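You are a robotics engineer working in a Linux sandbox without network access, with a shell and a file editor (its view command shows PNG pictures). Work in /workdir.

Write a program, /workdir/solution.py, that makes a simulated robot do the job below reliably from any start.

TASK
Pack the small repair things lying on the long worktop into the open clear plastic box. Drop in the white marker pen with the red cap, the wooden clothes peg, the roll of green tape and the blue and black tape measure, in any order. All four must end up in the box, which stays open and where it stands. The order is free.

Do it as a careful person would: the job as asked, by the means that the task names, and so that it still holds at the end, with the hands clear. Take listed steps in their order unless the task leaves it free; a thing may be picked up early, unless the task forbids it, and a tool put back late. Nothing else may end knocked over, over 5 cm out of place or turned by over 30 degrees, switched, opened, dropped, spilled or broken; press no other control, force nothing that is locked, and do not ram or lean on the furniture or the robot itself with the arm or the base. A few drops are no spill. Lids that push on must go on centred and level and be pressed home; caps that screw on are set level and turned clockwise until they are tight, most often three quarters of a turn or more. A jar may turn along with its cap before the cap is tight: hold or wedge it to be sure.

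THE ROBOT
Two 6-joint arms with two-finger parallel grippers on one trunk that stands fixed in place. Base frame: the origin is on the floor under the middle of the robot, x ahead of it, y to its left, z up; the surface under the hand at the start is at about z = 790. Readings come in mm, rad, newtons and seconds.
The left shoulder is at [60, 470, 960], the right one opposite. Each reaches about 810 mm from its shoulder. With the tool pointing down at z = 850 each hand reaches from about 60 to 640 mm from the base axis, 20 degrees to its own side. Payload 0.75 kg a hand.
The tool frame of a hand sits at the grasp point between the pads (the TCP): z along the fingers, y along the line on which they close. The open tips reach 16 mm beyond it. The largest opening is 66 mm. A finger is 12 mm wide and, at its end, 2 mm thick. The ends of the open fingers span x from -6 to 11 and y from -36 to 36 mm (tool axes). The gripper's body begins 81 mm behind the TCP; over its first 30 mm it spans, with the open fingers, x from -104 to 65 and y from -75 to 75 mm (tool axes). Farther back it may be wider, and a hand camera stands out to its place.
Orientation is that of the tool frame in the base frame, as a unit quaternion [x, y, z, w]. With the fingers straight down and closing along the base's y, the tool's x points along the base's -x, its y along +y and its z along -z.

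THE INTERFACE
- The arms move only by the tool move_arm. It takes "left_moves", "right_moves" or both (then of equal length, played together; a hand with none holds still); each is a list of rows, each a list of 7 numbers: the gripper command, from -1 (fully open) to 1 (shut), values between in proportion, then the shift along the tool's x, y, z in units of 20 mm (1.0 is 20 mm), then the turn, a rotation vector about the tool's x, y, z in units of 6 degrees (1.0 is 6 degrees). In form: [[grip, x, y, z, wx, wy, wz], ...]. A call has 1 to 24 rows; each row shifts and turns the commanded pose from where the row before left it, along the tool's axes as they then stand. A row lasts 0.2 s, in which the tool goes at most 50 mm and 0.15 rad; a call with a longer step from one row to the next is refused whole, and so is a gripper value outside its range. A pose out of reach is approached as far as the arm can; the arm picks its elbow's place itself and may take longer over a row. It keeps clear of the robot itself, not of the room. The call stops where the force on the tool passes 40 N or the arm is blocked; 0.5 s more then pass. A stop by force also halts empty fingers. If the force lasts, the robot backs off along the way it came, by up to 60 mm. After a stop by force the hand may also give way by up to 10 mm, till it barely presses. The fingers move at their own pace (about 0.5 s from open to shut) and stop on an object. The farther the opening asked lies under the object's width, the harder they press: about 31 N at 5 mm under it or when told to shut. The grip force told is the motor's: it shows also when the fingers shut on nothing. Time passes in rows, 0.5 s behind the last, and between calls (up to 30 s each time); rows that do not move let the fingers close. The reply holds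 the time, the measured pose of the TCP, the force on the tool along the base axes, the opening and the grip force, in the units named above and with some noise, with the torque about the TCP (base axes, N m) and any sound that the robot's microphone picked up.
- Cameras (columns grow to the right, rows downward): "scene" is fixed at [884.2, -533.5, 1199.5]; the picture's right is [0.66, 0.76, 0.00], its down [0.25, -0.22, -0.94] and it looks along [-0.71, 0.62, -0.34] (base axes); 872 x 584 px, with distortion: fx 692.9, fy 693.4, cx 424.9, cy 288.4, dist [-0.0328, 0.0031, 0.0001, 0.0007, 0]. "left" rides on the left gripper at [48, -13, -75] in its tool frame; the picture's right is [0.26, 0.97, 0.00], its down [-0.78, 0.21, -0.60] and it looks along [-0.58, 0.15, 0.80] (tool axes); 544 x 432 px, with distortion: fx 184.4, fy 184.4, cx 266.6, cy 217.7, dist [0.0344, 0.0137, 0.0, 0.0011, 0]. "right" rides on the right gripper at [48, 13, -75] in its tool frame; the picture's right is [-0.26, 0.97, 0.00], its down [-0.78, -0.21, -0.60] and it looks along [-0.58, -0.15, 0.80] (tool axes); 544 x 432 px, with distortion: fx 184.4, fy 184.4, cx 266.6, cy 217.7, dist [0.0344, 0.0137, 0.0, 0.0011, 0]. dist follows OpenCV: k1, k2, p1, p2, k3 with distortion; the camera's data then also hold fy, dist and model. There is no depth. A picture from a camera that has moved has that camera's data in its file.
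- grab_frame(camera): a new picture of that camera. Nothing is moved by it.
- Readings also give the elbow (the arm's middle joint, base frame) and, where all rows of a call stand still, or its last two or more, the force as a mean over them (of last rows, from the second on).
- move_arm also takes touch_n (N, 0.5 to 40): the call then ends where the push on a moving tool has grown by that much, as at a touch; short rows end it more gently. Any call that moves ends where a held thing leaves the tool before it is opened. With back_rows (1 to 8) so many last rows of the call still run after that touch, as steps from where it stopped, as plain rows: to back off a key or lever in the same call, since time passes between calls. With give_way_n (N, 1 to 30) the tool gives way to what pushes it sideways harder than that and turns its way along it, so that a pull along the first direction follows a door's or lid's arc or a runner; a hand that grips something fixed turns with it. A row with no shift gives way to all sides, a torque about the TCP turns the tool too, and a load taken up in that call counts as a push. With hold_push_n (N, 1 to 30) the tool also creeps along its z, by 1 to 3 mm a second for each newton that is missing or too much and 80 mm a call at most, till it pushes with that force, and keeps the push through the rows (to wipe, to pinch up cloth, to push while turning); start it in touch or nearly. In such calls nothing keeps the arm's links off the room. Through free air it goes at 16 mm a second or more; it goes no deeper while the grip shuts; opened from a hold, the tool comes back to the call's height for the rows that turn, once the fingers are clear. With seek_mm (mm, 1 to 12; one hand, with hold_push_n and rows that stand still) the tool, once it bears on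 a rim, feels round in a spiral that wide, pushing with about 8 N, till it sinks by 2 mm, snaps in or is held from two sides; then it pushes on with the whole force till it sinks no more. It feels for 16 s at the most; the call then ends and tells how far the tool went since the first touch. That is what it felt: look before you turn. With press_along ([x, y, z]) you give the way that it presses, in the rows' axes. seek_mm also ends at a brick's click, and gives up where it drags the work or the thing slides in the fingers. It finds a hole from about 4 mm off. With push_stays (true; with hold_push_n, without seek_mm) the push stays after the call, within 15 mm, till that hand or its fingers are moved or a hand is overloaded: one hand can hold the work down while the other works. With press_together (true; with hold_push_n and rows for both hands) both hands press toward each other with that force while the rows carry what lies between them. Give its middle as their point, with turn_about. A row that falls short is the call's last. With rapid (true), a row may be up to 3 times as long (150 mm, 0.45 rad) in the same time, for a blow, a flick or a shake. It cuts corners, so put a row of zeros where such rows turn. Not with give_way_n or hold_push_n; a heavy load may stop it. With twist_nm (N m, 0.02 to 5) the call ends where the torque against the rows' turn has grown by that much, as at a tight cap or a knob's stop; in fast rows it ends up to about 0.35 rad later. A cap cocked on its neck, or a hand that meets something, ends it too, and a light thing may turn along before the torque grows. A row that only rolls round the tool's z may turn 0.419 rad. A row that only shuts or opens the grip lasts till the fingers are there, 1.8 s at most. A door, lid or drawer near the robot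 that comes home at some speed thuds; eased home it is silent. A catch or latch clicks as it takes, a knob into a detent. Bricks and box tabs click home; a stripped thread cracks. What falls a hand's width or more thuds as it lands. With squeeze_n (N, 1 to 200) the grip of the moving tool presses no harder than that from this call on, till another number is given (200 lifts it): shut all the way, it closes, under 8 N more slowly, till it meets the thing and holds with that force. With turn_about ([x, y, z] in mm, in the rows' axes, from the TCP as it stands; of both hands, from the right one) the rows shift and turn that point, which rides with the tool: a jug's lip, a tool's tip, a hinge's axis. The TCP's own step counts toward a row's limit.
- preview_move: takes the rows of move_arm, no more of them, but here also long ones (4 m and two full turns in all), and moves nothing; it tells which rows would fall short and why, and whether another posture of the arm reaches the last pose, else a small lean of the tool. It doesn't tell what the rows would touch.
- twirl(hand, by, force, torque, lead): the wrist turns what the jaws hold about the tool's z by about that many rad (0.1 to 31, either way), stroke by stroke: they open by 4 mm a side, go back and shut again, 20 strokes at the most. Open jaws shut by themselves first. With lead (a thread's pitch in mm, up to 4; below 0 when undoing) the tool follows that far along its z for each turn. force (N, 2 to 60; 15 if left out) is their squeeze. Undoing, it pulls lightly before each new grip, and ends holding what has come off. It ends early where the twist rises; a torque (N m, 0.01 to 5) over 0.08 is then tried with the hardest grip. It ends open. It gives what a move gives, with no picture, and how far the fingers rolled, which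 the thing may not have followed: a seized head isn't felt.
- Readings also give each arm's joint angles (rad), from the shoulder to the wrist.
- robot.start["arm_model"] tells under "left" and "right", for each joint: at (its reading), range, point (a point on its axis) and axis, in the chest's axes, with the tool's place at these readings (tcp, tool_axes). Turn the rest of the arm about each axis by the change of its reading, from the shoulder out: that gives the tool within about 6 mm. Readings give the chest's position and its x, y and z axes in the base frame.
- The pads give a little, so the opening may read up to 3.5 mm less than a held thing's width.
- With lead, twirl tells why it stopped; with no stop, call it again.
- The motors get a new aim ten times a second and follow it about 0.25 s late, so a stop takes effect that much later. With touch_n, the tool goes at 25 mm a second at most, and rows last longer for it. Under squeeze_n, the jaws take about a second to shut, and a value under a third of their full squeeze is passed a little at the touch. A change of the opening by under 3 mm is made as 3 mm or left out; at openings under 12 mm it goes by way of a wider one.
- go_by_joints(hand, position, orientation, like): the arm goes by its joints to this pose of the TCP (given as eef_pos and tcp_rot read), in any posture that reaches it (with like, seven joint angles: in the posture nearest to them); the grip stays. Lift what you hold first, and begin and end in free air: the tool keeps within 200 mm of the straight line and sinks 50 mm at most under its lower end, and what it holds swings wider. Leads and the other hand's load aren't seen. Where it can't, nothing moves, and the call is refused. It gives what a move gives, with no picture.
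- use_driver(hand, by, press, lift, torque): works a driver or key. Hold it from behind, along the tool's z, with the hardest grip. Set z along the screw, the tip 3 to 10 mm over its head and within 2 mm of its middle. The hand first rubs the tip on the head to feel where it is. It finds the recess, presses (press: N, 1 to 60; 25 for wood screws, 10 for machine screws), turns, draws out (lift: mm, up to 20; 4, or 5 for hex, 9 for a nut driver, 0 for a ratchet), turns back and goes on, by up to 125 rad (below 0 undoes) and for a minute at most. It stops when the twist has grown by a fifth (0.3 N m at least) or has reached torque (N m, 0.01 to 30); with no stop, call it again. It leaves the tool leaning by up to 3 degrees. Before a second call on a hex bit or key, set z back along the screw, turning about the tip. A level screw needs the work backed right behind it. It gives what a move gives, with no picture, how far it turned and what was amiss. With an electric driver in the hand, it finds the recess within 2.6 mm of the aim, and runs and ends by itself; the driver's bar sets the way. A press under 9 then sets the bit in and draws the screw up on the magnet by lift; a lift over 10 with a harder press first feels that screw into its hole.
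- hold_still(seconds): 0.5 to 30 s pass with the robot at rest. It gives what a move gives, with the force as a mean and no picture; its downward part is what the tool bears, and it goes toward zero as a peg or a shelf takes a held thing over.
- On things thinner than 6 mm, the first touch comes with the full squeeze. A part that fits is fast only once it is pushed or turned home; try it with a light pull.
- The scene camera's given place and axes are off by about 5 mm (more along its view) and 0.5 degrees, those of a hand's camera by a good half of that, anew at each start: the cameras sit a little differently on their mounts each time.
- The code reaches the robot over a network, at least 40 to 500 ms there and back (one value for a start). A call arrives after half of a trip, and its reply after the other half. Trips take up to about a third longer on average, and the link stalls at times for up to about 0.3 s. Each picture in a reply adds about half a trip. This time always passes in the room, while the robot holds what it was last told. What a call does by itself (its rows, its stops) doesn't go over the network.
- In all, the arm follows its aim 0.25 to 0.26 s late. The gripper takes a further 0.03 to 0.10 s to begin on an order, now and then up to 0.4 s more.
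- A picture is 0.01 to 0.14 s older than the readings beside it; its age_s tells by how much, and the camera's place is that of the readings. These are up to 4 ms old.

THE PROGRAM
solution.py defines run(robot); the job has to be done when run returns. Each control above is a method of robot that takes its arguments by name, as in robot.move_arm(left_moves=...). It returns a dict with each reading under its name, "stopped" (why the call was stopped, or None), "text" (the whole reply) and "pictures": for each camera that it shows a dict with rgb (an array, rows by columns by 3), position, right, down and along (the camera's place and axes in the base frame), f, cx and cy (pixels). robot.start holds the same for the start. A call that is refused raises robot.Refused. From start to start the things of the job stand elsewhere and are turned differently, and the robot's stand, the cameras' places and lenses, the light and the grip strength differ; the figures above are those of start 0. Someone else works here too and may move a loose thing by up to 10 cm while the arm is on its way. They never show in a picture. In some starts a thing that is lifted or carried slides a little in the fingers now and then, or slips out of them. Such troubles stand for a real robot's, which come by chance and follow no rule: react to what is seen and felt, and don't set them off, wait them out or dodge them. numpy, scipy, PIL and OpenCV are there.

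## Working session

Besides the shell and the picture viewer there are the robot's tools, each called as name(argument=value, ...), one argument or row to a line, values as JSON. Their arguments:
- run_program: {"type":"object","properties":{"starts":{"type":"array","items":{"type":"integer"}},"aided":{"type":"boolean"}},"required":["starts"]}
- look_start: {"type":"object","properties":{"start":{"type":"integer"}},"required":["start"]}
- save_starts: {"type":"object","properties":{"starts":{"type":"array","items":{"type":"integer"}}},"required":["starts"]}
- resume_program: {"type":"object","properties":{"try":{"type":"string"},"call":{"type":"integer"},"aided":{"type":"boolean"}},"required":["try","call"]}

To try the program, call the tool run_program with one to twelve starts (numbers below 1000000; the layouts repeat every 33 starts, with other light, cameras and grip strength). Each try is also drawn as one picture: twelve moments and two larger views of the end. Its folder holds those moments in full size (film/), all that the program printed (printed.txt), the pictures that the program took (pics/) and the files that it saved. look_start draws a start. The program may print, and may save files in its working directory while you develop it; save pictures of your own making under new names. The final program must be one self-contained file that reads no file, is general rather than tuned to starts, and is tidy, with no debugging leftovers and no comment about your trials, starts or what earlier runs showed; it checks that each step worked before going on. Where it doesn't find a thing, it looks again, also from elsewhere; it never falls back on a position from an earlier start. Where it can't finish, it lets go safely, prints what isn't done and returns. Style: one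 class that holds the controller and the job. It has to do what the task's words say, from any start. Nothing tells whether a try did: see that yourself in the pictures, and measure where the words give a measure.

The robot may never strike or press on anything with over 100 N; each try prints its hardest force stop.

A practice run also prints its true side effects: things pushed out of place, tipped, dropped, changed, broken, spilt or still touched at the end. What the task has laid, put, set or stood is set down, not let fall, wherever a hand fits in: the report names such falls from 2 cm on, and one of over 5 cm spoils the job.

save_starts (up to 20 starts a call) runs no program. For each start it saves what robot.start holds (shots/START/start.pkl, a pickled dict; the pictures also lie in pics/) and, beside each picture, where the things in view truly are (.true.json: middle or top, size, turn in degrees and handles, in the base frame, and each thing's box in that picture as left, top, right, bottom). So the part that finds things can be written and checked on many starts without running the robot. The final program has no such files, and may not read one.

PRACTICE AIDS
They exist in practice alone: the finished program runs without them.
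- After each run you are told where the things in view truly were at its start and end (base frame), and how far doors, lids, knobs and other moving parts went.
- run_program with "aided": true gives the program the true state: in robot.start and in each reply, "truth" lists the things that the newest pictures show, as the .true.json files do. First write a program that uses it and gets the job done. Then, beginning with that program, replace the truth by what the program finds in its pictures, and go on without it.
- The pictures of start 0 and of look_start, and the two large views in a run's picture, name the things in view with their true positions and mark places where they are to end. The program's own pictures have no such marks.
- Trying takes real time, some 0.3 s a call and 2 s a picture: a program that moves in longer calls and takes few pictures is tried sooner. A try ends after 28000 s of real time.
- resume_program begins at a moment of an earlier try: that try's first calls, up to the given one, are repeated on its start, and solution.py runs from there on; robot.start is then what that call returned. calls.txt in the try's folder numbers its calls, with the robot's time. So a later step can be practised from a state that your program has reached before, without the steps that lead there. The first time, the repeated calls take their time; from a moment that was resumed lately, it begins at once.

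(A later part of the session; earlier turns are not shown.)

```bash
cd /workdir; sed -n 480,900p sol.py
```

```text
MARKER, MEASURE, PEG, ROLL, BOX = marker_model(), measure_model(), peg_model(), roll_model(), box_model()

# ------------------------------------------------------------------------------------ finding things


def minimise(cost, centre, spread, rounds=10, count=140):
    """Cross-entropy search; gives the best trial and its cost."""
    centre, shape = np.array(centre, float), np.diag(np.square(spread, dtype=float))
    best = centre
    for _ in range(rounds):
        trials = RANDOM.multivariate_normal(centre, shape, count, check_valid="ignore")
        trials[0], trials[1] = best, centre
        costs = cost(trials)
        elite = trials[np.argsort(costs)[:count // 7]]
        best, centre, shape = elite[0], elite.mean(0), 0.7 * np.cov(elite.T) + 0.3 * shape
    return best, costs.min()


def marks(thing, eye):
    """Points on both sides of the thing's outlines as seen from the eye: (colour, points, weights)."""
    ahead = -eye / np.linalg.norm(eye)
    across = np.linalg.svd(ahead[None])[2][1:]
    offsets = thing.band * np.array([-1, -0.5, -0.17, 0.17, 0.5, 1])
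    found = []
    for colour, sign, points in thing.parts:
        flat = (points - eye) @ across.T / ((points - eye) @ ahead)[:, None]
        hull = cv2.convexHull((1000 * flat).astype(np.float32), returnPoints=False)[:, 0]
        hull = np.append(hull, hull[0])
        way = np.cumsum(np.r_[0, np.linalg.norm(np.diff(flat[hull], axis=0), axis=1)]) * np.linalg.norm(eye)
        stations = np.linspace(0, way[-1], int(np.clip(way[-1] / 5, 8, 64)), endpoint=False)
        line = np.stack([np.interp(stations, way, axis) for axis in points[hull].T], -1)
        outward = np.cross(np.roll(line, -1, 0) - np.roll(line, 1, 0), line - eye)
        outward *= np.sign(np.sum(outward * (line - line.mean(0)))) / np.linalg.norm(outward, axis=1, keepdims=True)
        shells = (line[:, None] + offsets[:, None] * outward[:, None]).reshape(-1, 3)
        found.append((colour, shells.astype(np.float32), np.tile(-sign * np.sign(offsets), len(line))))
    total = sum(len(weights) for _, _, weights in found)
    return [(colour, shells, (weights / total).astype(np.float32)) for colour, shells, weights in found]


def visible(thing, view, frame):
    """The share of the thing that lies in the picture and clear of the fingers."""
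    return sample(view, view.free, apply(frame, thing.skin)[None]).mean()


def fit(thing, views, guess, spread, axes=np.eye(3)):
    """The pose near the guess that suits the pictures best, and its score (1 for a perfect match).

    spread tells how far the guess may be off: three shifts along and three turns about the axes.
    """
    frame, score = guess, 0.0
    for scale in (np.array(spread, float), 0.35 * np.array(spread)):
        tests = [(view, marks(thing, (inverse(frame) @ view.pose)[:3, 3])) for view in views
                 if visible(thing, view, frame) > 0.1]
        to_room = np.kron(np.eye(2), axes) * scale

        def cost(steps):
            frames, total = nudged(frame, steps @ to_room.T), 0.001 * (steps ** 2).sum(1)
            for view, groups in tests:
                seen = inverse(view.pose) @ frames
                for colour, points, weights in groups:
                    pixels = project(view, apply(seen, points))
                    total -= cv2.remap(view.colours[colour], pixels, None, cv2.INTER_LINEAR) @ weights
            return total

        step, lowest = minimise(cost, np.zeros(6), np.ones(6), 7)
        frame = nudged(frame, to_room @ step)
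        score = -lowest / max(0.5, 0.5 * len(tests), sum(visible(thing, view, frame) for view, _ in tests))
    return frame, score


def masked(view, keep):
    """A copy of the view in which only these pixels count."""
    free = view.free & keep.astype(np.uint8)
    return Record(**{**vars(view), "free": free, "colours": view.colours * free})


def without(view, thing, frame, margin=5):
    """The view less what a thing covers in it."""
    points = apply(inverse(view.pose) @ frame, thing.skin)
    cover = np.zeros_like(view.free)
    if (points[:, 2] > 1).any():
        cv2.fillConvexPoly(cover, cv2.convexHull(project(view, points[points[:, 2] > 1]).astype(np.int32)), 1)
    return masked(view, cv2.dilate(cover, np.ones((margin, margin))) == 0)


def merged(views, colour, height):
    """How much of the views shows the colour (0 to 2) at each second place of the map, at a height."""
    level = MAP[::2, ::2] + np.float32([0, 0, height])
    cover = sum(sample(view, view.free * np.float32(1), level) for view in views)
    return sum(sample(view, view.colours[colour] + view.free, level) for view in views) / (cover + 0.5)


def candidates(thing, views, rest, region, count=3):
    """Likely poses within the region for a thing that lies like `rest`."""
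    height = rest[2, 3] - TABLE + apply(pose(rotation=rest[:3, :3]), thing.parts[0][2])[:, 2].mean()
    groups = marks(thing, 1000 * rest[2, :3])
    images = {colour: merged(views, colour, height) for colour in {part[0] for part in thing.parts}}
    turns = pose(rotation=turn(2, np.arange(36) * np.pi / 18) @ rest[:3, :3])
    scores = np.zeros((len(turns),) + region.shape, np.float32)
    for score, frame in zip(scores, turns):
        for colour, points, weights in groups:
            kernel = np.zeros((105, 105), np.float32)
            np.add.at(kernel, tuple(np.round(apply(frame, points)[:, :2] / 2 + 52).astype(int).T), weights)
            score += cv2.filter2D(images[colour], -1, cv2.GaussianBlur(kernel, (0, 0), 0.7))
    peaks = np.where(region, scores.max(0), -np.inf).astype(np.float32)
    for _ in range(count):
        i, j = np.unravel_index(peaks.argmax(), peaks.shape)
        yield pose((*MAP[2 * i, 2 * j, :2], rest[2, 3])) @ turns[scores[:, i, j].argmax()]
        cv2.circle(peaks, (int(j), int(i)), 15, -np.inf, -1)


def front_edge(views):
    """The x at which the worktop begins; from the robot's side, the lower edge of its front face tells it."""
    return MAP_CORNER[0] + 2 * np.argmax((merged(views, PLAIN, -30) > 1.1).mean(1) > 0.6)


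def best_fit(results):
    return max(results, key=lambda result: result[1])


def find_resting(thing, views, region, count=3):
    """Where in the region the thing rests on the worktop, and the score of that."""
    turns = (0, 1, 2) if thing is MEASURE else (0,)
    return best_fit(fit(thing, views, guess @ pose(rotation=turn(2, angle)), (5, 5, 0, 0, 0, 0.2))
                    for guess in candidates(thing, views, pose((0, 0, TABLE + thing.rest)), region, count)
                    for angle in turns)


def find_raised(thing, views, region, hints=()):
    """Where in the region the thing lies at any height and slant; of like fits the lower one counts."""
    guesses = [guess for height in (4, 22, 40, 60)
               for guess in candidates(thing, views, pose((0, 0, TABLE + thing.rest + height)), region, 1)]
    fits = [fit(thing, views, guess, (6, 6, 7, 0.25, 0.25, 0.2)) for guess in guesses + list(hints)]
    return max(fits, key=lambda result: result[1] - 0.002 * result[0][2, 3])


def find_held(thing, view, tool, grip):
    """The pose of a thing that may have slid or swung between the fingers, or None if it is still in this grip."""
    if thing is PEG:  # from so near, the gap between its tails shows, which the model doesn't have
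        view.colours[WOOD] = view.free * cv2.morphologyEx(view.colours[WOOD], cv2.MORPH_CLOSE, np.ones((35, 35)))
    swings = pose(FINGERTIP, turn(1, np.array([0, -0.25, 0.25, -0.5, 0.5]))) @ pose(-FINGERTIP)
    guesses = tool @ swings @ inverse(grip)
    frame, score = best_fit(fit(thing, [view], guess, (4, 0.7, 3, 0.01, 0.06, 0.02), tool[:3, :3]) for guess in guesses)
    return frame if score > thing.sure - 0.1 and has_moved(thing, [view], guesses[0], frame, score) else None


def settled(thing, views, frame, score):
    """A fit in the box, or one square on its floor if the thing goes there and that suits the pictures about as well."""
    if thing is not ROLL and thing is not MEASURE:
        return frame, score
    square = pose((*frame[:2, 3], TABLE + FLOOR + thing.rest), turn(2, np.arctan2(frame[1, 0], frame[0, 0])))
    square, rival = fit(thing, views, square, (4, 4, 0, 0, 0, 0.08))
    return (square, rival) if rival > score - 0.08 else (frame, score)


def apart(thing, a, b):
    """How far two poses of a thing differ, leaving aside turns that it looks the same after."""
    points = np.zeros((1, 3)) if thing is ROLL else np.array([[50.0, 0, 0], [-50, 0, 0]])
    return min(np.linalg.norm(apply(a, points) - apply(b, way * points), axis=1).max() for way in (1, -1))


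def has_moved(thing, views, old, new, score):
    """Whether a new fit is far enough from the old pose, and enough better, to be believed."""
    return apart(thing, old, new) > 5 and score > fit(thing, views, old, (1, 1, 1, 0.01, 0.01, 0.02))[1] + 0.2


def around(frame, radius):
    """The places of the map (each second one) that lie near a pose."""
    return np.linalg.norm(MAP[::2, ::2, :2] - frame[:2, 3], axis=-1) < radius


# ---------------------------------------------------------------------------------------- planning

FINGERTIP = np.array([3.5, 0, 16])
CLUTTER_TOP = TABLE + 100  # how high the other things on the worktop may stand
REACH, EASY_REACH = 586.0, 575.0  # from the shoulder to the wrist: at most, and with little friction showing
RELEASE = 7.0  # how much wider the fingers open to let go in the box


def finger_points(width):
    """Points on the edges of both fingers, for one opening or a stack of them."""
    z = np.arange(16, -81, -4.0)
    back, front, thick = (np.interp(z, [-80, -60, -50, -40, -20, 0, 16], sizes) for sizes in (
        [-22, -22, -27, -27, -18, -9, -3], [22, 22, 25, 25, 20, 14, 10], [25, 25, 27, 26, 19, 9, 2]))
    edges = [np.column_stack([x, y, z])[:count] for x in (back, front) for y, count in ((thick, None), (0 * z, 7))]
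    finger = np.vstack(edges) + np.multiply.outer(width, [[0, 0.5, 0]])
    return np.concatenate([finger, finger * (1, -1, 1)], -2).astype(np.float32)


BODY_POINTS = np.vstack([grid([-27, 0, 27], np.linspace(-76, 76, 7), [-78]), grid([45, 68], [-28, 0, 28], [-72]),
                         grid([-104, -80, -55], [-25, 25], [-90]), grid([-104, 45], [-30, 30], [-130])])


def clearance(points, obstacles):
    """How far each stack of points stays from the things, each of which counts down to the worktop."""
    least = np.full(points.shape[:-2], 99.0)
    for thing, frame in obstacles:
        lifted = points.copy()
        lifted[..., 2] = np.maximum(points[..., 2], frame[2, 3])
        least = np.minimum(least, distance(thing.solid, apply(inverse(frame), lifted)).min(-1))
    return least


def near(obstacles, frame, radius=230):
    return [(thing, other) for thing, other in obstacles if np.linalg.norm((other - frame)[:2, 3]) < radius]


def tool_cost(arm, tool, width, obstacles, lift):
    """The cost of a tool pose: reach (also when lifted), posture, and nearness to anything."""
    shoulder = arm.shoulder + arm.shift
    length = span(shoulder, raised(tool, lift))
    twist, pitch, roll = np.abs(backward(shoulder, tool) - arm.bias).T[3:]
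    lean = np.arccos(np.clip(-tool[:, 2, 2], -1, 1))
    cost = 0.5 * excess(length, REACH) ** 2 + 0.3 * excess(length, EASY_REACH - 5)
    cost += 12 * lean ** 2 + 100 * excess(lean, 0.6) + 0.6 * roll
    cost += 300 * (excess(roll, 2.7) + excess(twist, 1.3) + excess(0.45, pitch) + excess(pitch, 2.0))
    fingers, body = apply(tool, finger_points(width)), apply(tool, BODY_POINTS)
    cost += 2 * excess(4.5, clearance(fingers, obstacles)) ** 2 + 4 * excess(TABLE + 1.5, fingers[..., 2].min(1)) ** 2
    cost += excess(9, clearance(body, obstacles)) ** 2 + excess(TABLE + 25, body[..., 2].min(1)) ** 2
    behind = body[..., 0] - tool[:, None, 0, 3] - 30
    return cost + 0.5 * excess(np.minimum(behind, CLUTTER_TOP - body[..., 2])).max(1)


def grip_pose(thing, grips, shut=False):
    """The tool in the thing's axes, before or after the fingers have shut and turned it square to them.

    A grip is: the spin about the thing's z, the shift along it, the height of the lowest fingertip
    corner over its middle, the tool's pitch, roll and skew against it, and the gap of the fingers.
    """
    spin, shift, height, pitch, roll, skew, gap = np.moveaxis(grips, -1, 0)
    height = height + 6.5 * np.abs(np.sin(pitch)) + gap / 2 * np.abs(np.sin(roll))
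    askew = np.eye(3) if shut else attitude(skew, 0.0, roll)
    tips = pose(np.stack([shift, np.full_like(shift, thing.wall), height], -1), askew @ turn(1, np.pi + pitch))
    return pose(rotation=turn(2, spin)) @ tips @ pose(-FINGERTIP)


def pick_cost(arm, thing, frame, grips, obstacles):
    low, high = np.transpose(thing.grips)
    off = (2 * grips[:, 1:] - low - high) / (high - low)
    tool, obstacles = frame @ grip_pose(thing, grips), near(obstacles, frame)
    squared = apply(tool @ inverse(grip_pose(thing, grips, True)), thing.skin[:30])
    return (tool_cost(arm, tool, grips[:, 6], obstacles + [(thing, frame)], 40)
            + excess(4, clearance(squared, obstacles)) ** 2
            + (off ** 2) @ (3, 1, 2, 12, 12, 5) + 60 * (excess(np.abs(off), 1) ** 2).sum(1))


def place_pose(base, places, grip):
    """The thing in the room, for places (x, y, z, the tool's yaw, pitch, roll) over the base."""
    unspin = turn(2, np.arctan2(grip[..., 0, 1], grip[..., 1, 1]))
    return base @ pose(places[..., :3], attitude(*np.moveaxis(places[..., 3:], -1, 0)) @ unspin)


def lane(box, obstacles):
    """The signs of x and y in the quarter of the box that the tape measure leaves free beside it."""
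    for other, frame in obstacles:
        if other is MEASURE:
            (along_x, along_y), (x, y) = (inverse(box) @ frame)[:2, [0, 3]].T
            return np.sign([x, (x * along_y - y * along_x) * along_x])
    return 0, 0


def box_cost(arm, thing, grip, box, places, obstacles):
    """The cost of dropping the thing on a place in the box: low, clear of everything, leaving room for the rest."""
    frames = place_pose(box, places, grip)
    x, y, z, _, pitch, roll = places.T
    landed, obstacles = apply(frames, thing.skin), near(obstacles, box)
    held = landed + np.float32([0, 0, thing.fall])
    cost = tool_cost(arm, raised(frames, thing.fall) @ grip, thing.width + RELEASE, obstacles,
                     excess(TABLE + RIM + 6, held[..., 2].min(1)))
    above = z - thing.lies
    cost += 0.3 * above + 0.7 * excess(above) + 0.3 * excess(above, 8) ** 2
    cost += 1.5 * excess(0.5, clearance(landed, obstacles)) ** 2
    for other, frame in obstacles:
        cost += excess(thing.berth + 2 * (other is not BOX), clearance(held, [(other, frame)])) ** 2
    outline, along = apply(inverse(box), landed)[..., :2], (inverse(box) @ frames)[:, :3, 0]
    cost += 5 * excess(cavity(outline[..., 0], outline[..., 1], RIM).max(1), -3) ** 2
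    end, side = lane(box, obstacles)
    if thing is ROLL:  # flat at one end
        return cost + 180 * (pitch ** 2 + roll ** 2) + 3 * excess(39, np.abs(x))
    if thing is MEASURE:  # upright at the other end, to one side and splayed, so as to leave a lane
        splay = -along[:, 0] * along[:, 1] * np.sign(x * y)
        return (cost + 180 * (pitch ** 2 + roll ** 2) + 200 * (splay - 0.09) ** 2
                + excess(30, np.abs(x)) + 1.5 * excess(6, np.abs(y)))
    if thing is PEG:  # across the roll, out of the lane
        to_lane = np.linalg.norm(outline - (0, 22 * side), axis=-1).min(1)
        return cost + 60 * pitch ** 2 + 20 * roll ** 2 + 0.03 * excess(32, to_lane) ** 2
    descent = -along[:, 2] * np.sign(along[:, 0]) * end  # the marker slants down into the lane
    return cost + 15 * roll ** 2 + 100 * excess(0.42, descent) + excess(8, np.abs(x))


def table_cost(arm, other, thing, grip, places, obstacles, front):
    """The cost of setting the thing down on the worktop where the other arm can take it."""
    frames = place_pose(np.eye(4), places, grip)
    skin = apply(frames, thing.skin)
    cost = tool_cost(arm, frames @ grip, thing.width + 2 * RELEASE, obstacles, 40)
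    cost += 0.05 * excess(40, clearance(skin, obstacles)) ** 2
    cost += 0.2 * excess(front + 25, skin[..., 0].min(1)) ** 2 + 0.2 * excess(skin[..., 0].max(1), front + 230) ** 2
    cost += 0.2 * excess(np.linalg.norm(places[:, :2] - other.shoulder[:2], axis=1), 520)
    cost += 8 * (skin[..., 2].min(1) - TABLE - 1.5) ** 2 + 2000 * places[:, 4] ** 2
    return cost + places[:, 5] ** 2 * (20 if thing is MARKER else 2000)


def best_of(cost, starts, spread):
    """Search briefly from each start, then thoroughly from the most promising."""
    for rounds, count, share in ((9, 98, 1.0), (24, 175, 0.6)):
        found = sorted((minimise(cost, start, np.multiply(spread, share), rounds, count) for start in starts),
                       key=lambda result: result[1])
        starts = [trial for trial, _ in found[:3]]
    return found[0]


PLACE_SPREAD = (4, 3, 5, 0.08, 0.08, 0.18)


def box_starts(thing):
    """The thing's usual place, mirrored into each quarter of the box, with the tool either way round."""
    x, y, splay, slant = thing.spot
    return [(end * x, side * y, thing.lies + 2, way - splay * end * side, -slant * end * np.cos(way), 0)
            for end in (1, -1) for side in (1, -1) for way in (0, np.pi)]


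def plan_grip(arm, thing, frame, obstacles, box=None):
    """The arm's best grip on the thing and its cost; with a box, that of putting it in as well."""
    low, high = np.transpose(thing.grips)
    grips = [(spin, *(low + high) / 2) for spin in (np.arange(4) * np.pi / 2 if thing is ROLL else (0, np.pi))]
    spread = (0.4 * (thing is ROLL), *(high - low) / 3.5)

    def taking(trials):
        return pick_cost(arm, thing, frame, trials[:, :7], obstacles)

    def packing(trials):
        hold = grip_pose(thing, trials[:, :7], True)
        return taking(trials) + box_cost(arm, thing, hold, box, trials[:, 7:], obstacles)

    if box is None:
        trial, cost = best_of(taking, grips, spread)
    else:
        trial, cost = best_of(packing, [grip + place for grip in grips for place in box_starts(thing)],
                              spread + PLACE_SPREAD)
    return Record(grip=grip_pose(thing, trial[:7]), hold=grip_pose(thing, trial[:7], True), gap=min(trial[6], 66),
                  cost=cost)

# ------------------------------------------------------------------------------------------ the job

THINGS = (ROLL, MEASURE, PEG, MARKER)  # packed in this order, they lie lowest
SURVEY = [(275, 310, 0.0), (430, 300, 0.26), (450, 140, 0.55), (400, 60, 0.3), (275, 80, 0.0)]  # x, y, lean
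CARRY = TABLE + 90  # things are carried just over the box and the tape measure
RELAY_COST = 20.0  # of passing a thing to the other hand by way of the worktop
WORST_COST = 150.0  # no plan that costs more is carried out
ATTEMPTS = 5  # for each thing


class Packer:
    """The controller of both arms, and the job.  A step that fails raises RuntimeError."""

    def __init__(self, robot):
        self.robot, self.reading = robot, robot.start
        self.arms, self.map, self.front, self.worktop = {}, None, None, None
        self.poses = {}  # by name: where the box and the things were last seen
        self.unseen = set()  # the names of things that were let go in the box but are hidden there
        self.held, self.relays = None, []
        for hand, side in SIDE.items():
            tool = self.read_tool(hand)
            shoulder = np.array([60.0, 470.0 * side, 960.0])
            camera = make_view(robot.start["pictures"][hand], (1, 1)).pose
            # aim: the commanded angles.  A joint stops short of them by sag + play * way, where way is
            # the sign of its last motion.  The true angles and place are the read ones plus bias and shift.
            self.arms[hand] = Record(shoulder=shoulder, aim=backward(shoulder, tool), grip=-1.0,
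                                     sag=np.zeros(6), play=PLAY, way=np.zeros(6),
                                     bias=np.zeros(6), shift=np.zeros(3), mount=inverse(tool) @ camera)

    # ---- moving

    def read_tool(self, hand):
        return pose(self.reading[hand + "_eef_pos"], Rotation.from_quat(self.reading[hand + "_tcp_rot"]).as_matrix())

    def read_angles(self, hand):
        return backward(self.arms[hand].shoulder, self.read_tool(hand), 1.0)

    def width(self, hand):
        return float(self.reading[hand + "_width"])

    def tool(self, hand):
        """The true pose of the tool."""
        arm = self.arms[hand]
        return forward(arm.shoulder + arm.shift, self.read_angles(hand) + arm.bias)

    def rows_to(self, hand, goal, step):
        """The rows that take the tool along a straight line to a true pose, leading each joint past its play."""
        arm = self.arms[hand]
        shoulder = arm.shoulder + arm.shift
        start, first, last = self.tool(hand), self.read_angles(hand) + arm.bias, backward(shoulder, goal)
        travel = (goal - start)[:3, 3]
        count = int(max(np.linalg.norm(travel) / step, np.abs(last - first)[3:].sum() / 0.11)) + 1
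        rows, before, lead = [], first, arm.aim - first
        for share in np.arange(1, count + 1) / count:
            rotation = forward(shoulder, first + share * (last - first))[:3, :3]
            angles = backward(shoulder, pose(start[:3, 3] + share * travel, rotation))
            turning = np.abs(angles - before) > 0.002
            arm.way = np.where(turning, np.sign(angles - before), arm.way)
            lead = np.where(turning, arm.sag + arm.play * arm.way - arm.bias, lead)
            rows += rows_between(forward(arm.shoulder, arm.aim), forward(arm.shoulder, angles + lead), arm.grip)
            arm.aim, before = angles + lead, np.where(turning, angles, before)
        return rows

    def settle(self, hand):
        for _ in range(5):
            before = self.read_tool(hand)
            self.reading = self.robot.hold_still(seconds=0.5)
            if np.linalg.norm((self.read_tool(hand) - before)[:3, 3]) < 4:
                break

    def reset_aims(self, hands):
        for hand in hands:
            self.arms[hand].aim, self.arms[hand].way = self.read_angles(hand), np.zeros(6)

    def send(self, hand, rows):
        """Play the rows; False if they were cut short, which sets the aims back to the readings."""
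        for first in range(0, len(rows), 24):
            self.reading = self.robot.move_arm(**{hand + "_moves": rows[first:first + 24]})
```

```bash
cd /workdir; sed -n 900,1340p sol.py
```

```text
            self.reading = self.robot.move_arm(**{hand + "_moves": rows[first:first + 24]})
            if self.reading["stopped"] or any("out of reach" in key for key in self.reading):
                self.reset_aims(SIDE if self.reading["stopped"] else [hand])
                return False
        return True

    def move(self, hand, goal, step=30.0):
        """Move the tool to a true pose and let it come to rest; how far it ends from there.

        In a stretched arm the joints' friction alone can read as a force that ends the call, so
        there the move is taken up again.
        """
        arm = self.arms[hand]
        for _ in range(5):
            first, way = self.read_angles(hand), arm.way
            arrived = self.send(hand, self.rows_to(hand, goal, step))
            stopped = self.reading["stopped"]
            self.settle(hand)
            if arrived and goal[2, 3] < TABLE + 210:
                self.learn_play(hand, first, way)
            if not stopped or span(arm.shoulder, self.read_tool(hand)) < EASY_REACH - 30:
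                break
        return np.linalg.norm((self.tool(hand) - goal)[:3, 3])

    def learn_play(self, hand, first, way):
        """Take the sag and the play of the joints from where a move left them."""
        arm, angles = self.arms[hand], self.read_angles(hand)
        lag, turned = arm.aim - angles, (angles - first) * arm.way
        reversed_on_the_spot = (arm.way * way < 0) & (turned > 0.003) & (np.abs(angles - first)[1:3].max() < 0.2)
        surprise = np.clip((lag - arm.sag) * arm.way - arm.play, -0.01, 0.01)
        arm.play = np.clip(arm.play + 0.3 * surprise * reversed_on_the_spot, 0.5 * PLAY, 1.7 * PLAY)
        arm.sag = np.where(np.abs(turned) > 0.003, lag - arm.play * arm.way, arm.sag)

    def move_exactly(self, hand, goal, tolerance=2.5):
        """Move slowly, and correct once if need be; how far the tool ends from the goal."""
        error = self.move(hand, goal, 14)
        return self.move(hand, goal, 14) if tolerance < error < 18 else error

    def set_width(self, hand, width):
        arm = self.arms[hand]
        arm.grip = float(np.clip(1 - width / 33, -1, 1))
        self.reading = self.robot.move_arm(**{hand + "_moves": [[arm.grip, 0, 0, 0, 0, 0, 0]]})

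    def lifted(self, hand, tool, bottom=CARRY):
        """The tool pose, raised till fingers and load are over this height; drawn in, not to stretch the arm."""
        points, shoulder = FINGERTIP[None], self.arms[hand].shoulder
        if self.held and self.held.hand == hand:
            points = np.vstack([points, apply(inverse(self.held.grip), self.held.thing.skin)])
        high = raised(tool, excess(bottom, apply(tool, points)[:, 2].min()))
        outward = wrist_offset(shoulder, high) * (1, 1, 0)
        too_far = excess(span(shoulder, high), max(EASY_REACH, span(shoulder, tool) + 4))
        return pose(-too_far * outward / np.linalg.norm(outward)) @ high

    def rise(self, hand):
        tool = self.tool(hand)
        if (self.lifted(hand, tool) - tool)[2, 3] > 8:
            self.move(hand, self.lifted(hand, tool), 20)

    def park(self, hand):
        rest = pointing_down((290, 380 * SIDE[hand], 1040))
        if np.linalg.norm((rest - self.tool(hand))[:3, 3]) > 50:
            self.rise(hand)
            self.move(hand, rest)

    def travel(self, hand, goal):
        """Take the tool over everything in the way to above the goal; False if it doesn't get there."""
        self.park(OTHER[hand])
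        self.rise(hand)
        return self.move(hand, self.lifted(hand, goal), 22 if self.held else 30) < 35

    # ---- looking

    def picture(self, camera, slack):
        return make_view(self.robot.grab_frame(camera=camera)["pictures"][camera], slack)

    def learn_offsets(self, hand, view, angles):
        """Explain a located view by offsets of the wrist's joints and a shift of the whole arm."""
        arm = self.arms[hand]
        tool = view.pose @ inverse(arm.mount)
        arm.bias[3:] = (wrist_angles(angles, tool[:3, :3]) - angles[3:] + np.pi) % (2 * np.pi) - np.pi
        arm.shift = (tool - forward(arm.shoulder, angles + arm.bias))[:3, 3]

    def on_worktop(self, view):
        """The view less the floor and the drawers before the worktop."""
        return masked(view, footprint(view)[0] > self.front + 5)

    def look(self, hand):
        """Take a picture, and learn from it where the hand truly is if the map allows."""
        arm = self.arms[hand]
        view = self.picture(hand, (6, 0.04))
        view.pose = view.guess = self.tool(hand) @ arm.mount
        mask_fingers(view, arm.mount, self.width(hand))
        if locate(view, self.map):
            self.learn_offsets(hand, view, self.read_angles(hand))
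        view.colours = colours(view)
        return self.on_worktop(view)

    def viewpoints(self, hand):
        """Lead the hand through the poses from which it overlooks its half of the worktop."""
        for x, y, lean in SURVEY:
            self.travel(hand, pointing_down((x, SIDE[hand] * y, 1010), 0, lean))
            yield

    def survey(self):
        """Picture the worktop with all cameras, calibrate those of the hands and build the map."""
        for hand in SIDE:
            self.park(hand)
        views, latest = [self.picture("scene", (6, 0.009))], {}
        for hand, arm in self.arms.items():
            taken = [(self.picture(hand, (5, 0.07)), self.tool(hand)) for _ in self.viewpoints(hand)]
            arm.mount = calibrate([view for view, _ in taken], arm.mount, self.width(hand))
            for view, tool in taken:
                view.pose = view.guess = tool @ arm.mount
                mask_fingers(view, arm.mount, self.width(hand))
                views.append(view)
            latest[hand] = views[-1], self.read_angles(hand)
        self.map = build_map(views)
        for hand in SIDE:
            self.learn_offsets(hand, *latest[hand])
        for view in views:
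            view.colours = colours(view)
        self.front = front_edge(views[1:])
        ahead, aside = MAP[::2, ::2, 0] - self.front, MAP[::2, ::2, 1]
        self.worktop = (ahead > 5) & (ahead < 380) & (np.abs(aside) < 460)
        return [self.on_worktop(view) for view in views]

    def clear_view(self, hand):
        """Raise the hand and, if it is empty, open its fingers out of the camera's way."""
        self.rise(hand)
        if self.arms[hand].grip > -1 and not (self.held and self.held.hand == hand):
            self.set_width(hand, 66)

    def tour(self):
        """Fresh views of the whole worktop."""
        for hand in SIDE:
            self.clear_view(hand)
        return [self.look(hand) for hand in SIDE for _ in self.viewpoints(hand)]

    def look_closely(self, frame, first="left"):
        """Views from as steeply above this pose as each hand gets, if it gets near at all."""
        views = []
        for hand in (first, OTHER[first]):
            shoulder = self.arms[hand].shoulder
            x, y = frame[:2, 3] - shoulder[:2]
            if np.hypot(x, y) > 760:
                continue
            self.clear_view(hand)
            tools = pointing_down((*frame[:2, 3], TABLE + 25), np.arctan2(y, x), np.arange(0, 0.7, 0.05))
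            for aside in (50, -50):
                choices = tools @ pose((-28, aside, -165))
                self.travel(hand, choices[excess(span(shoulder, choices), EASY_REACH - 3).argmin()])
                views.append(self.past_load(hand, self.look(hand)))
        return views

    def past_load(self, hand, view):
        """The view less what the hand holds."""
        if self.held and self.held.hand == hand:
            return without(view, self.held.thing, self.tool(hand) @ inverse(self.held.grip), 9)
        return view

    # ---- keeping track

    def note(self, thing, frame):
        """Keep a new pose; what lies in the box goes along with it."""
        if thing is BOX and BOX.name in self.poses:
            old = self.poses[BOX.name]
            if frame[:3, 0] @ old[:3, 0] < 0:
                frame = frame @ pose(rotation=turn(2, np.pi))
            for content in list(filter(self.packed, THINGS)):
                self.poses[content.name] = frame @ inverse(old) @ self.poses[content.name]
        if thing is MARKER or thing is PEG:
            x, y, z = frame[:3, 0]
            frame = pose(frame[:3, 3], attitude(np.arctan2(y, x), -np.arcsin(z)))
        self.poses[thing.name] = frame
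        self.unseen.discard(thing.name)

    def packed(self, thing):
        """Whether the thing was last seen inside the box's walls, with its middle under the rim."""
        if thing.name not in self.poses or BOX.name not in self.poses:
            return False
        x, y, z = (inverse(self.poses[BOX.name]) @ self.poses[thing.name])[:3, 3]
        return z < RIM - 2 and cavity(x, y, RIM) < 0

    def obstacles(self, thing):
        return [(other, self.poses[other.name]) for other in (BOX, *THINGS)
                if other is not thing and other.name in self.poses]

    def beside_box(self, views):
        """The views less the box and what stands out of it."""
        for thing in (BOX, *filter(self.packed, (MEASURE, MARKER))):
            if thing.name in self.poses and thing.name not in self.unseen:
                views = [without(view, thing, self.poses[thing.name], 7) for view in views]
        return views

    def find_box(self, near_to, first="left"):
        """Look closely for the box about this pose; gives the views, or None if it isn't there."""
        views = self.look_closely(near_to, first)
        frame, score = best_fit([fit(BOX, views, near_to, (4, 4, 0, 0, 0, 0.08)),
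                                 find_resting(BOX, views, self.worktop & around(near_to, 150))])
        if score < BOX.sure:
            return None
        self.note(BOX, frame)
        return views if apart(BOX, frame, near_to) < 50 else self.find_box(frame, first)

    def take_stock(self, views):
        """Find the box and the things beside it in views of the whole worktop; look closer where in doubt."""
        self.find_box(find_resting(BOX, views, self.worktop)[0])
        views = self.beside_box(views)
        for thing in THINGS:
            if self.packed(thing) and thing.name not in self.unseen:
                continue
            frame, score = find_resting(thing, views, self.worktop)
            if self.packed(thing):
                self.search(thing, [frame] if score > thing.sure - 0.1 else [])
            elif score > thing.sure + 0.1:
                self.note(thing, frame)
            else:
                self.search(thing, [frame, self.poses.pop(thing.name, None), self.poses.get(BOX.name)])

    def search(self, thing, places):
        """Look closely at these places, one after the other, till the thing is found."""
        for place in (place for place in places if place is not None):
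            views = self.look_closely(place)
            frame, score = find_resting(thing, self.beside_box(views), self.worktop & around(place, 200))
            if score < thing.sure and place is self.poses.get(BOX.name):
                frame, score = find_raised(thing, views, around(place, 80))
            if score >= thing.sure:
                return self.note(thing, frame)

    def refind(self, thing, view):
        """The pose of a thing that someone may have moved a little, and its score."""
        old = self.poses[thing.name]
        frame, score = fit(thing, [view], old, (4, 4, 0, 0, 0, 0.08 * (thing is not ROLL)))
        if thing is BOX or score < thing.sure + 0.1:
            elsewhere, rival = find_resting(thing, [view], self.worktop & around(old, 140), 2)
            if rival > score + 0.06:
                return elsewhere, rival
        return frame, score

    # ---- handling

    def choose(self, thing):
        """The best way to take a thing: the grip, the hand, and whether it goes on by the other hand."""
        frame, box, obstacles = self.poses[thing.name], self.poses[BOX.name], self.obstacles(thing)
        away = {hand: np.linalg.norm(frame[:2, 3] - arm.shoulder[:2]) for hand, arm in self.arms.items()}
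        plans = [Record(hand=hand, relay=False, **vars(plan_grip(self.arms[hand], thing, frame, obstacles, box)))
                 for hand in SIDE if away[hand] <= max(740, min(away.values()))]
        best = min(plans, key=lambda plan: plan.cost)
        if best.cost > RELAY_COST + 10 and self.relays.count(thing.name) < 2:
            other = self.arms[OTHER[best.hand]]
            handy = pose((*other.shoulder[:2] + (320, 130 * SIDE[best.hand]), TABLE + thing.rest))
            inside = [(content, at) for content, at in obstacles if content is BOX or self.packed(content)]
            relay = Record(hand=best.hand, relay=True, **vars(plan_grip(self.arms[best.hand], thing, frame, obstacles)))
            relay.cost += RELAY_COST + plan_grip(other, thing, handy, inside, box).cost
            plans.append(relay)
        return min(plans, key=lambda plan: plan.cost)

    def pick(self, thing, plan):
        """Take the thing, checking on the way down that it still lies there; False if it has moved."""
        hand, grip = plan.hand, plan.grip
        self.rise(hand)
        self.set_width(hand, plan.gap)
        if not self.travel(hand, self.poses[thing.name] @ grip):
            raise RuntimeError(f"the hand didn't get over the {thing.name}")
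        views = []
        for height in (26, 0):
            views.append(self.look(hand))
            frame, score = self.refind(thing, views[-1])
            if score < thing.sure - 0.06:
                raise RuntimeError(f"the {thing.name} is no longer where it was")
            if apart(thing, frame, self.poses[thing.name]) > 12:
                self.note(thing, frame)
                return False
            spread = (2, 2, 0, 0, 0, 0.04 * (thing is not ROLL))
            self.note(thing, fit(thing, views, self.poses[thing.name], spread)[0])
            if self.move_exactly(hand, raised(self.poses[thing.name] @ grip, height)) > 12:
                raise RuntimeError(f"the fingers didn't get down to the {thing.name}")
        self.set_width(hand, 0)
        if abs(self.width(hand) - thing.width) > 6:
            self.let_go(hand, plan.gap)
            raise RuntimeError(f"the fingers missed the {thing.name}")
        # The closing fingers centre the thing; along their other two axes it stays where it was.
        off = (inverse(grip) @ inverse(self.poses.pop(thing.name)) @ self.tool(hand))[:3, 3] * (1, 0, 1)
        self.held = Record(hand=hand, thing=thing, width=self.width(hand), grip=plan.hold @ pose(off))
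        self.rise(hand)
        self.check_hold()
        return True

    def check_hold(self):
        """Feel that the thing is still held and see whether it has slid in the fingers; gives the rest of the view."""
        hand, thing = self.held.hand, self.held.thing
        if self.width(hand) < 0.5 * self.held.width:
            self.poses[thing.name], self.held = raised(self.tool(hand), RIM), None
            raise RuntimeError(f"the {thing.name} slipped out of the fingers")
        view = self.look(hand)
        frame = find_held(thing, view, self.tool(hand), self.held.grip)
        if frame is not None:
            self.held.grip = inverse(frame) @ self.tool(hand)
        return self.past_load(hand, view)

    def lower(self, goal):
        """Take the held thing straight down till the tool has this pose; False if something is in the way."""
        hand = self.held.hand
        top = (self.lifted(hand, goal, TABLE + RIM + 10) - goal)[2, 3]
        for height in (top, 14) if top > 24 else (14,):
            if self.move_exactly(hand, raised(goal, height), 2.5 if height == 14 else 5) > 12:
                return False
            self.look(hand)
        return self.move(hand, goal, 8) < 14

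    def let_go(self, hand, width):
        self.set_width(hand, width)
        self.held = None
        self.move(hand, raised(self.tool(hand) @ pose((0, 0, -20)), 12), 10)
        self.rise(hand)

    def set_down(self):
        """Set the held thing down on a free part of the worktop that both arms reach."""
        hand, thing = self.held.hand, self.held.thing
        obstacles = self.obstacles(thing)
        starts = [(x, y, TABLE + thing.rest + 1.5, yaw, 0, 0) for x in self.front + np.array([70, 140])
                  for y in (-150, -75, 0, 75, 150) for yaw in np.arange(4) * np.pi / 2]

        def cost(places):
            return table_cost(self.arms[hand], self.arms[OTHER[hand]], thing, self.held.grip, places, obstacles,
                              self.front)

        for _ in range(4):
            grip = self.held.grip
            frame = place_pose(np.eye(4), best_of(cost, starts, (20, 20, 1, 0.3, 0.02, 0.05))[0], grip)
            arrived = self.travel(hand, frame @ grip)
            self.check_hold()
            if self.held.grip is grip:
                if arrived and self.lower(frame @ grip):
                    break
                obstacles.append((thing, frame))
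        self.relays.append(thing.name)
        frame = self.tool(hand) @ inverse(self.held.grip)
        self.let_go(hand, thing.width + 2 * RELEASE)
        self.search(thing, [frame])

    def put_in(self):
        """Carry the held thing into the box and let it go there; gives its pose then, or None if it can't."""
        hand, thing = self.held.hand, self.held.thing
        for _ in range(4):
            box, grip = self.poses[BOX.name], self.held.grip
            place, cost = best_of(lambda places: box_cost(self.arms[hand], thing, grip, box, places, self.obstacles(thing)),
                                  box_starts(thing), PLACE_SPREAD)
            if cost > WORST_COST:
                break
            goal = raised(place_pose(box, place, grip), thing.fall) @ grip
            arrived = self.travel(hand, goal)
            view = self.check_hold()
            if self.held.grip is not grip or not arrived:
                continue
            if not has_moved(BOX, [view], box, *self.refind(BOX, view)) and self.lower(goal):
                frame = self.tool(hand) @ inverse(grip)
                self.let_go(hand, self.width(hand) + RELEASE + 1)
                return frame
            if not self.find_box(box, hand):
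                break
        return None

    def inspect_box(self, hand, newest, release):
        """See how the things lie in the box, now that the newest was let go there."""
        views = self.find_box(self.poses[BOX.name], hand)
        if not views:
            raise RuntimeError("the box is no longer where it was")
        box = self.poses[BOX.name]
        fallen = [raised(release, -newest.fall * share) for share in (0.3, 1, 1.7)]
        for thing in [*filter(self.packed, THINGS), newest]:
            if thing is newest:
                frame, score = settled(thing, views, *find_raised(thing, views, around(box, 70), fallen))
            else:
                frame, score = settled(thing, views, *fit(thing, views, self.poses[thing.name], (3, 3, 3) + (0.1,) * 3))
            if score > thing.sure - 0.1 * (thing is newest):
                self.note(thing, frame)
            elif thing is newest:
                self.note(thing, fallen[1])
                self.unseen.add(thing.name)
            if score < thing.sure + 0.1:
                outside, rival = find_resting(thing, self.beside_box(views), self.worktop & around(box, 200), 2)
                if rival > max(score, thing.sure + 0.05):
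                    self.note(thing, outside)

    def pack(self, thing):
        """Take the thing one step toward the box: into it, or to where the other hand can get it."""
        if BOX.name not in self.poses or thing.name not in self.poses:
            raise RuntimeError(f"the {thing.name if BOX.name in self.poses else BOX.name} wasn't found")
        plan = self.choose(thing)
        if plan.cost > WORST_COST:
            raise RuntimeError(f"there is no safe way to get the {thing.name} into the box")
        if not self.pick(thing, plan):
            return
        release = None if plan.relay else self.put_in()
        if release is None:
            self.set_down()
        else:
            self.inspect_box(plan.hand, thing, release)

    def work(self):
        """Pack thing after thing, till each was seen in the box or at least isn't seen anywhere else."""
        self.take_stock(self.survey())
        tries, checked = {thing.name: 0 for thing in THINGS}, False
        while True:
            todo = [thing for thing in THINGS if not self.packed(thing) and tries[thing.name] < 2 * ATTEMPTS]
            if not todo and (checked or not self.unseen):
                return
            checked = not todo
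            if todo:
                thing = min(todo, key=lambda thing: tries[thing.name] // ATTEMPTS)
                tries[thing.name] += 1
                try:
                    self.pack(thing)
                    continue
                except RuntimeError as reason:
                    print(f"Looking again: {reason}.")
                    tries[thing.name] += 1
            self.take_stock(self.tour())

    def run(self):
        try:
            self.work()
        except self.robot.Refused as reason:
            print(f"Giving up, as a call was refused: {reason}")
            self.reset_aims(SIDE)
            if self.held:
                self.set_down()
        for hand in SIDE:
            self.park(hand)
        missing = [thing.name for thing in THINGS if not self.packed(thing)]
        print("Not in the box: " + ", ".join(missing) + "." if missing else "All four things are in the box.")


def run(robot):
    Packer(robot).run()
```

run_program(
  starts=[100,102,113,99,108,112,114,116],
  aided=true,
)

```text
start 100: the program ran to its end; ended at 452 s after 306 calls; force stops 0; side effects: none; picture: runs/022_start100/film.png
truly, at the start (base frame, mm): marker pen middle [344.0, 192.0, 799.0], turned -118.0 degrees; food box middle [481.0, 59.0, 820.0], turned 93.0 degrees; clothes peg middle [488.0, 284.0, 795.0], turned -116.0 degrees; insulating tape middle [334.0, -137.0, 799.0], turned 169.0 degrees; tape measure middle [297.0, 90.0, 823.0], turned -6.0 degrees; teaspoon middle [575.0, -230.0, 797.0], turned -85.0 degrees; tumbler middle [650.0, 70.0, 836.0], turned -90.0 degrees; mug middle [670.0, -170.0, 837.0], turned -130.0 degrees; tumbler middle [700.0, -30.0, 836.0], turned -90.0 degrees; bottle brush middle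 [595.0, 400.0, 822.0], turned -86.0 degrees
truly, at the end (base frame, mm): marker pen middle [498.0, 57.0, 826.0], turned -93.0 degrees; food box middle [480.0, 64.0, 820.0], turned 92.0 degrees; clothes peg middle [477.0, 36.0, 818.0], turned 139.0 degrees; insulating tape middle [483.0, 27.0, 803.0], turned -161.0 degrees; tape measure middle [477.0, 96.0, 827.0], turned -93.0 degrees; bottle brush middle [595.0, 400.0, 822.0], turned -86.0 degrees; measuring jug middle [635.0, -445.0, 862.0], turned -90.0 degrees; teaspoon middle [575.0, -230.0, 797.0], turned -85.0 degrees; flask cup middle [650.0, -620.0, 1022.0], turned -90.0 degrees
truly, parts that move: top drawer slides from 0 (shut) to 400 (open) mm: 0 at the start, 0 to 0 on the way, 0 at the end; kettle lid turns from 0 (shut) to 82 (open) degrees: -0 at the start, -0 to -0 on the way, -0 at the end; kitchen scale tare button slides from 0 (shut) to 2 (open) mm: -0 at the start, -0 to -0 on the way, -0 at the end; filter cupboard door turns from 0 (shut) to 88 (open) degrees: 0 at the start, 0 to 0 on the way, 0 at the end; middle drawer slides from 0 (shut) to 400 (open) mm: 0 at the start, 0 to 0 on the way, 0 at the end
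Looking again: the tape measure slipped out of the fingers.
All four things are in the box.

start 102: the program ran to its end; ended at 410 s after 255 calls; force stops 0; side effects: none; picture: runs/022_start102/film.png
truly, at the start (base frame, mm): marker pen middle [360.0, 262.0, 799.0], turned -5.0 degrees; food box middle [493.0, 32.0, 820.0], turned 14.0 degrees; clothes peg middle [503.0, 242.0, 795.0], turned -56.0 degrees; insulating tape middle [364.0, -133.0, 799.0], turned 161.0 degrees; tape measure middle [327.0, 64.0, 823.0], turned 157.0 degrees; tumbler middle [650.0, 20.0, 836.0], turned -90.0 degrees; tumbler middle [700.0, -80.0, 836.0], turned -90.0 degrees; teaspoon middle [575.0, -280.0, 797.0], turned -85.0 degrees; mug middle [670.0, -220.0, 837.0], turned -130.0 degrees
truly, at the end (base frame, mm): marker pen middle [482.0, 16.0, 831.0], turned 4.0 degrees; food box middle [493.0, 33.0, 820.0], turned 15.0 degrees; clothes peg middle [456.0, 32.0, 818.0], turned -134.0 degrees; insulating tape middle [456.0, 22.0, 803.0], turned 122.0 degrees; tape measure middle [522.0, 46.0, 827.0], turned -177.0 degrees; bottle brush middle [595.0, 350.0, 822.0], turned -86.0 degrees; teaspoon middle [575.0, -280.0, 797.0], turned -85.0 degrees; measuring jug middle [635.0, -495.0, 862.0], turned -90.0 degrees
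truly, parts that move: top drawer slides from 0 (shut) to 400 (open) mm: 0 at the start, 0 to 0 on the way, 0 at the end; kitchen scale tare button slides from 0 (shut) to 2 (open) mm: -0 at the start, -0 to -0 on the way, -0 at the end; filter cupboard door turns from 0 (shut) to 88 (open) degrees: 0 at the start, 0 to 0 on the way, 0 at the end
All four things are in the box.

start 113: the program ran to its end; ended at 548 s after 289 calls; force stops 0; side effects: none; picture: runs/022_start113/film.png
truly, at the start (base frame, mm): marker pen middle [376.0, 358.0, 799.0], turned 10.0 degrees; food box middle [531.0, 23.0, 820.0], turned 171.0 degrees; clothes peg middle [507.0, 360.0, 795.0], turned -126.0 degrees; insulating tape middle [488.0, -129.0, 799.0], turned -137.0 degrees; tape measure middle [406.0, 128.0, 823.0], turned 140.0 degrees
truly, at the end (base frame, mm): marker pen middle [519.0, 6.0, 826.0], turned -15.0 degrees; food box middle [530.0, 23.0, 820.0], turned 171.0 degrees; clothes peg middle [497.0, 26.0, 818.0], turned -139.0 degrees; insulating tape middle [492.0, 28.0, 803.0], turned -150.0 degrees; tape measure middle [563.0, 21.0, 827.0], turned 165.0 degrees; bottle brush middle [645.0, 400.0, 822.0], turned -86.0 degrees; measuring jug middle [685.0, -445.0, 862.0], turned -90.0 degrees; teaspoon middle [625.0, -230.0, 797.0], turned -85.0 degrees
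truly, parts that move: top drawer slides from 0 (shut) to 400 (open) mm: 0 at the start, 0 to 0 on the way, 0 at the end; kitchen scale tare button slides from 0 (shut) to 2 (open) mm: -0 at the start, -0 to -0 on the way, -0 at the end
All four things are in the box.

start 99: the program ran to its end; ended at 375 s after 237 calls; force stops 0; side effects: none; picture: runs/022_start99/film.png
truly, at the start (base frame, mm): marker pen middle [385.0, 296.0, 799.0], turned 156.0 degrees; food box middle [499.0, 17.0, 820.0], turned 5.0 degrees; clothes peg middle [473.0, 126.0, 795.0], turned 45.0 degrees; insulating tape middle [409.0, -220.0, 799.0], turned 147.0 degrees; tape measure middle [362.0, -58.0, 823.0], turned 29.0 degrees; bottle brush middle [595.0, 350.0, 822.0], turned -86.0 degrees; adjustable spanner middle [680.0, 220.0, 798.0], turned -78.0 degrees; tumbler middle [650.0, 20.0, 836.0], turned -90.0 degrees; top drawer middle [489.0, 278.0, 627.0], slid to 0.0 (shut 0.0, open 400.0); pre-filter head middle [770.0, 440.0, 1087.0], turned -90.0 degrees
truly, at the end (base frame, mm): marker pen middle [488.0, 34.0, 823.0], turned -170.0 degrees; food box middle [497.0, 17.0, 820.0], turned 5.0 degrees; clothes peg middle [463.0, 16.0, 818.0], turned -49.0 degrees; insulating tape middle [460.0, 14.0, 803.0], turned -98.0 degrees; tape measure middle [528.0, 14.0, 827.0], turned 11.0 degrees; teaspoon middle [575.0, -280.0, 797.0], turned -85.0 degrees; bottle brush middle [595.0, 350.0, 822.0], turned -86.0 degrees; measuring jug middle [635.0, -495.0, 862.0], turned -90.0 degrees
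truly, parts that move: top drawer slides from 0 (shut) to 400 (open) mm: 0 at the start, 0 to 0 on the way, 0 at the end; kitchen scale tare button slides from 0 (shut) to 2 (open) mm: -0 at the start, -0 to -0 on the way, -0 at the end; filter cupboard door turns from 0 (shut) to 88 (open) degrees: 0 at the start, 0 to 0 on the way, 0 at the end
All four things are in the box.

start 108: the program ran to its end; ended at 404 s after 233 calls; force stops 0; side effects: none; picture: runs/022_start108/film.png
truly, at the start (base frame, mm): marker pen middle [406.0, 175.0, 799.0], turned -65.0 degrees; food box middle [459.0, -16.0, 820.0], turned -165.0 degrees; clothes peg middle [487.0, 236.0, 795.0], turned 42.0 degrees; insulating tape middle [443.0, -262.0, 799.0], turned -134.0 degrees; tape measure middle [314.0, -28.0, 823.0], turned -99.0 degrees; tumbler middle [650.0, 20.0, 836.0], turned -90.0 degrees; bottle brush middle [595.0, 350.0, 822.0], turned -86.0 degrees; adjustable spanner middle [680.0, 220.0, 798.0], turned -78.0 degrees
truly, at the end (base frame, mm): marker pen middle [445.0, -6.0, 824.0], turned -151.0 degrees; food box middle [458.0, -17.0, 820.0], turned -164.0 degrees; clothes peg middle [423.0, -27.0, 818.0], turned -39.0 degrees; insulating tape middle [421.0, -26.0, 803.0], turned 101.0 degrees; tape measure middle [489.0, -11.0, 827.0], turned -151.0 degrees; bottle brush middle [595.0, 350.0, 822.0], turned -86.0 degrees; teaspoon middle [575.0, -280.0, 797.0], turned -85.0 degrees; measuring jug middle [635.0, -495.0, 862.0], turned -90.0 degrees
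truly, parts that move: top drawer slides from 0 (shut) to 400 (open) mm: 0 at the start, 0 to 0 on the way, 0 at the end; kitchen scale tare button slides from 0 (shut) to 2 (open) mm: -0 at the start, -0 to -0 on the way, -0 at the end; filter cupboard door turns from 0 (shut) to 88 (open) degrees: 0 at the start, 0 to 0 on the way, 0 at the end; middle drawer slides from 0 (shut) to 400 (open) mm: 0 at the start, 0 to 0 on the way, 0 at the end
All four things are in the box.

start 112: the program ran to its end; ended at 440 s after 247 calls; force stops 0; side effects: none; picture: runs/022_start112/film.png
truly, at the start (base frame, mm): marker pen middle [392.0, 186.0, 799.0], turned -127.0 degrees; food box middle [443.0, -53.0, 820.0], turned -114.0 degrees; clothes peg middle [504.0, 248.0, 795.0], turned 76.0 degrees; insulating tape middle [388.0, -195.0, 799.0], turned -174.0 degrees; tape measure middle [315.0, -107.0, 823.0], turned -24.0 degrees; bottle brush middle [595.0, 300.0, 822.0], turned -86.0 degrees; adjustable spanner middle [680.0, 170.0, 798.0], turned -78.0 degrees; top drawer middle [489.0, 228.0, 627.0], slid to 0.0 (shut 0.0, open 400.0); tumbler middle [650.0, -30.0, 836.0], turned -90.0 degrees; pre-filter head middle [770.0, 390.0, 1087.0], turned -90.0 degrees
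truly, at the end (base frame, mm): marker pen middle [453.0, -66.0, 824.0], turned -119.0 degrees; food box middle [442.0, -52.0, 820.0], turned -114.0 degrees; clothes peg middle [426.0, -81.0, 818.0], turned -62.0 degrees; insulating tape middle [427.0, -88.0, 803.0], turned 169.0 degrees; tape measure middle [450.0, -25.0, 827.0], turned 60.0 degrees; teaspoon middle [575.0, -330.0, 797.0], turned -85.0 degrees; bottle brush middle [595.0, 300.0, 822.0], turned -86.0 degrees; measuring jug middle [635.0, -545.0, 862.0], turned -90.0 degrees
truly, parts that move: top drawer slides from 0 (shut) to 400 (open) mm: 0 at the start, 0 to 0 on the way, 0 at the end; kitchen scale tare button slides from 0 (shut) to 2 (open) mm: -0 at the start, -0 to -0 on the way, -0 at the end; filter cupboard door turns from 0 (shut) to 88 (open) degrees: 0 at the start, 0 to 0 on the way, 0 at the end
All four things are in the box.

start 114: the program ran to its end; ended at 544 s after 334 calls; force stops 0; side effects: none; picture: runs/022_start114/film.png
truly, at the start (base frame, mm): marker pen middle [307.0, 236.0, 799.0], turned 94.0 degrees; food box middle [466.0, 82.0, 820.0], turned -106.0 degrees; clothes peg middle [437.0, 312.0, 795.0], turned 154.0 degrees; insulating tape middle [491.0, -256.0, 799.0], turned -37.0 degrees; tape measure middle [362.0, -91.0, 823.0], turned -136.0 degrees; tumbler middle [650.0, 20.0, 836.0], turned -90.0 degrees; bottle brush middle [595.0, 350.0, 822.0], turned -86.0 degrees; adjustable spanner middle [680.0, 220.0, 798.0], turned -78.0 degrees
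truly, at the end (base frame, mm): marker pen middle [444.0, 78.0, 827.0], turned -100.0 degrees; food box middle [465.0, 81.0, 820.0], turned -106.0 degrees; clothes peg middle [456.0, 47.0, 818.0], turned -165.0 degrees; insulating tape middle [452.0, 45.0, 803.0], turned 12.0 degrees; tape measure middle [475.0, 109.0, 827.0], turned -100.0 degrees; teaspoon middle [575.0, -280.0, 797.0], turned -85.0 degrees; bottle brush middle [595.0, 350.0, 822.0], turned -86.0 degrees; measuring jug middle [635.0, -495.0, 862.0], turned -90.0 degrees
truly, parts that move: top drawer slides from 0 (shut) to 400 (open) mm: 0 at the start, 0 to 0 on the way, 0 at the end; kitchen scale tare button slides from 0 (shut) to 2 (open) mm: -0 at the start, -0 to -0 on the way, -0 at the end
All four things are in the box.

start 116: the program ran to its end; ended at 397 s after 251 calls; force stops 0; side effects: none; picture: runs/022_start116/film.png
truly, at the start (base frame, mm): marker pen middle [365.0, 298.0, 799.0], turned -17.0 degrees; food box middle [468.0, -60.0, 820.0], turned -109.0 degrees; clothes peg middle [405.0, 189.0, 795.0], turned 69.0 degrees; insulating tape middle [308.0, -253.0, 799.0], turned -35.0 degrees; tape measure middle [301.0, 57.0, 823.0], turned 123.0 degrees; tumbler middle [650.0, 20.0, 836.0], turned -90.0 degrees
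truly, at the end (base frame, mm): marker pen middle [479.0, -72.0, 824.0], turned -115.0 degrees; food box middle [467.0, -60.0, 820.0], turned -108.0 degrees; clothes peg middle [459.0, -88.0, 818.0], turned -49.0 degrees; insulating tape middle [455.0, -96.0, 803.0], turned -69.0 degrees; tape measure middle [474.0, -29.0, 827.0], turned 65.0 degrees; teaspoon middle [575.0, -280.0, 797.0], turned -85.0 degrees; bottle brush middle [595.0, 350.0, 822.0], turned -86.0 degrees; measuring jug middle [635.0, -495.0, 862.0], turned -90.0 degrees
truly, parts that move: top drawer slides from 0 (shut) to 400 (open) mm: 0 at the start, 0 to 0 on the way, 0 at the end; filter cupboard door turns from 0 (shut) to 88 (open) degrees: 0 at the start, 0 to 0 on the way, 0 at the end; kitchen scale tare button slides from 0 (shut) to 2 (open) mm: -0 at the start, -0 to -0 on the way, -0 at the end
All four things are in the box.
```

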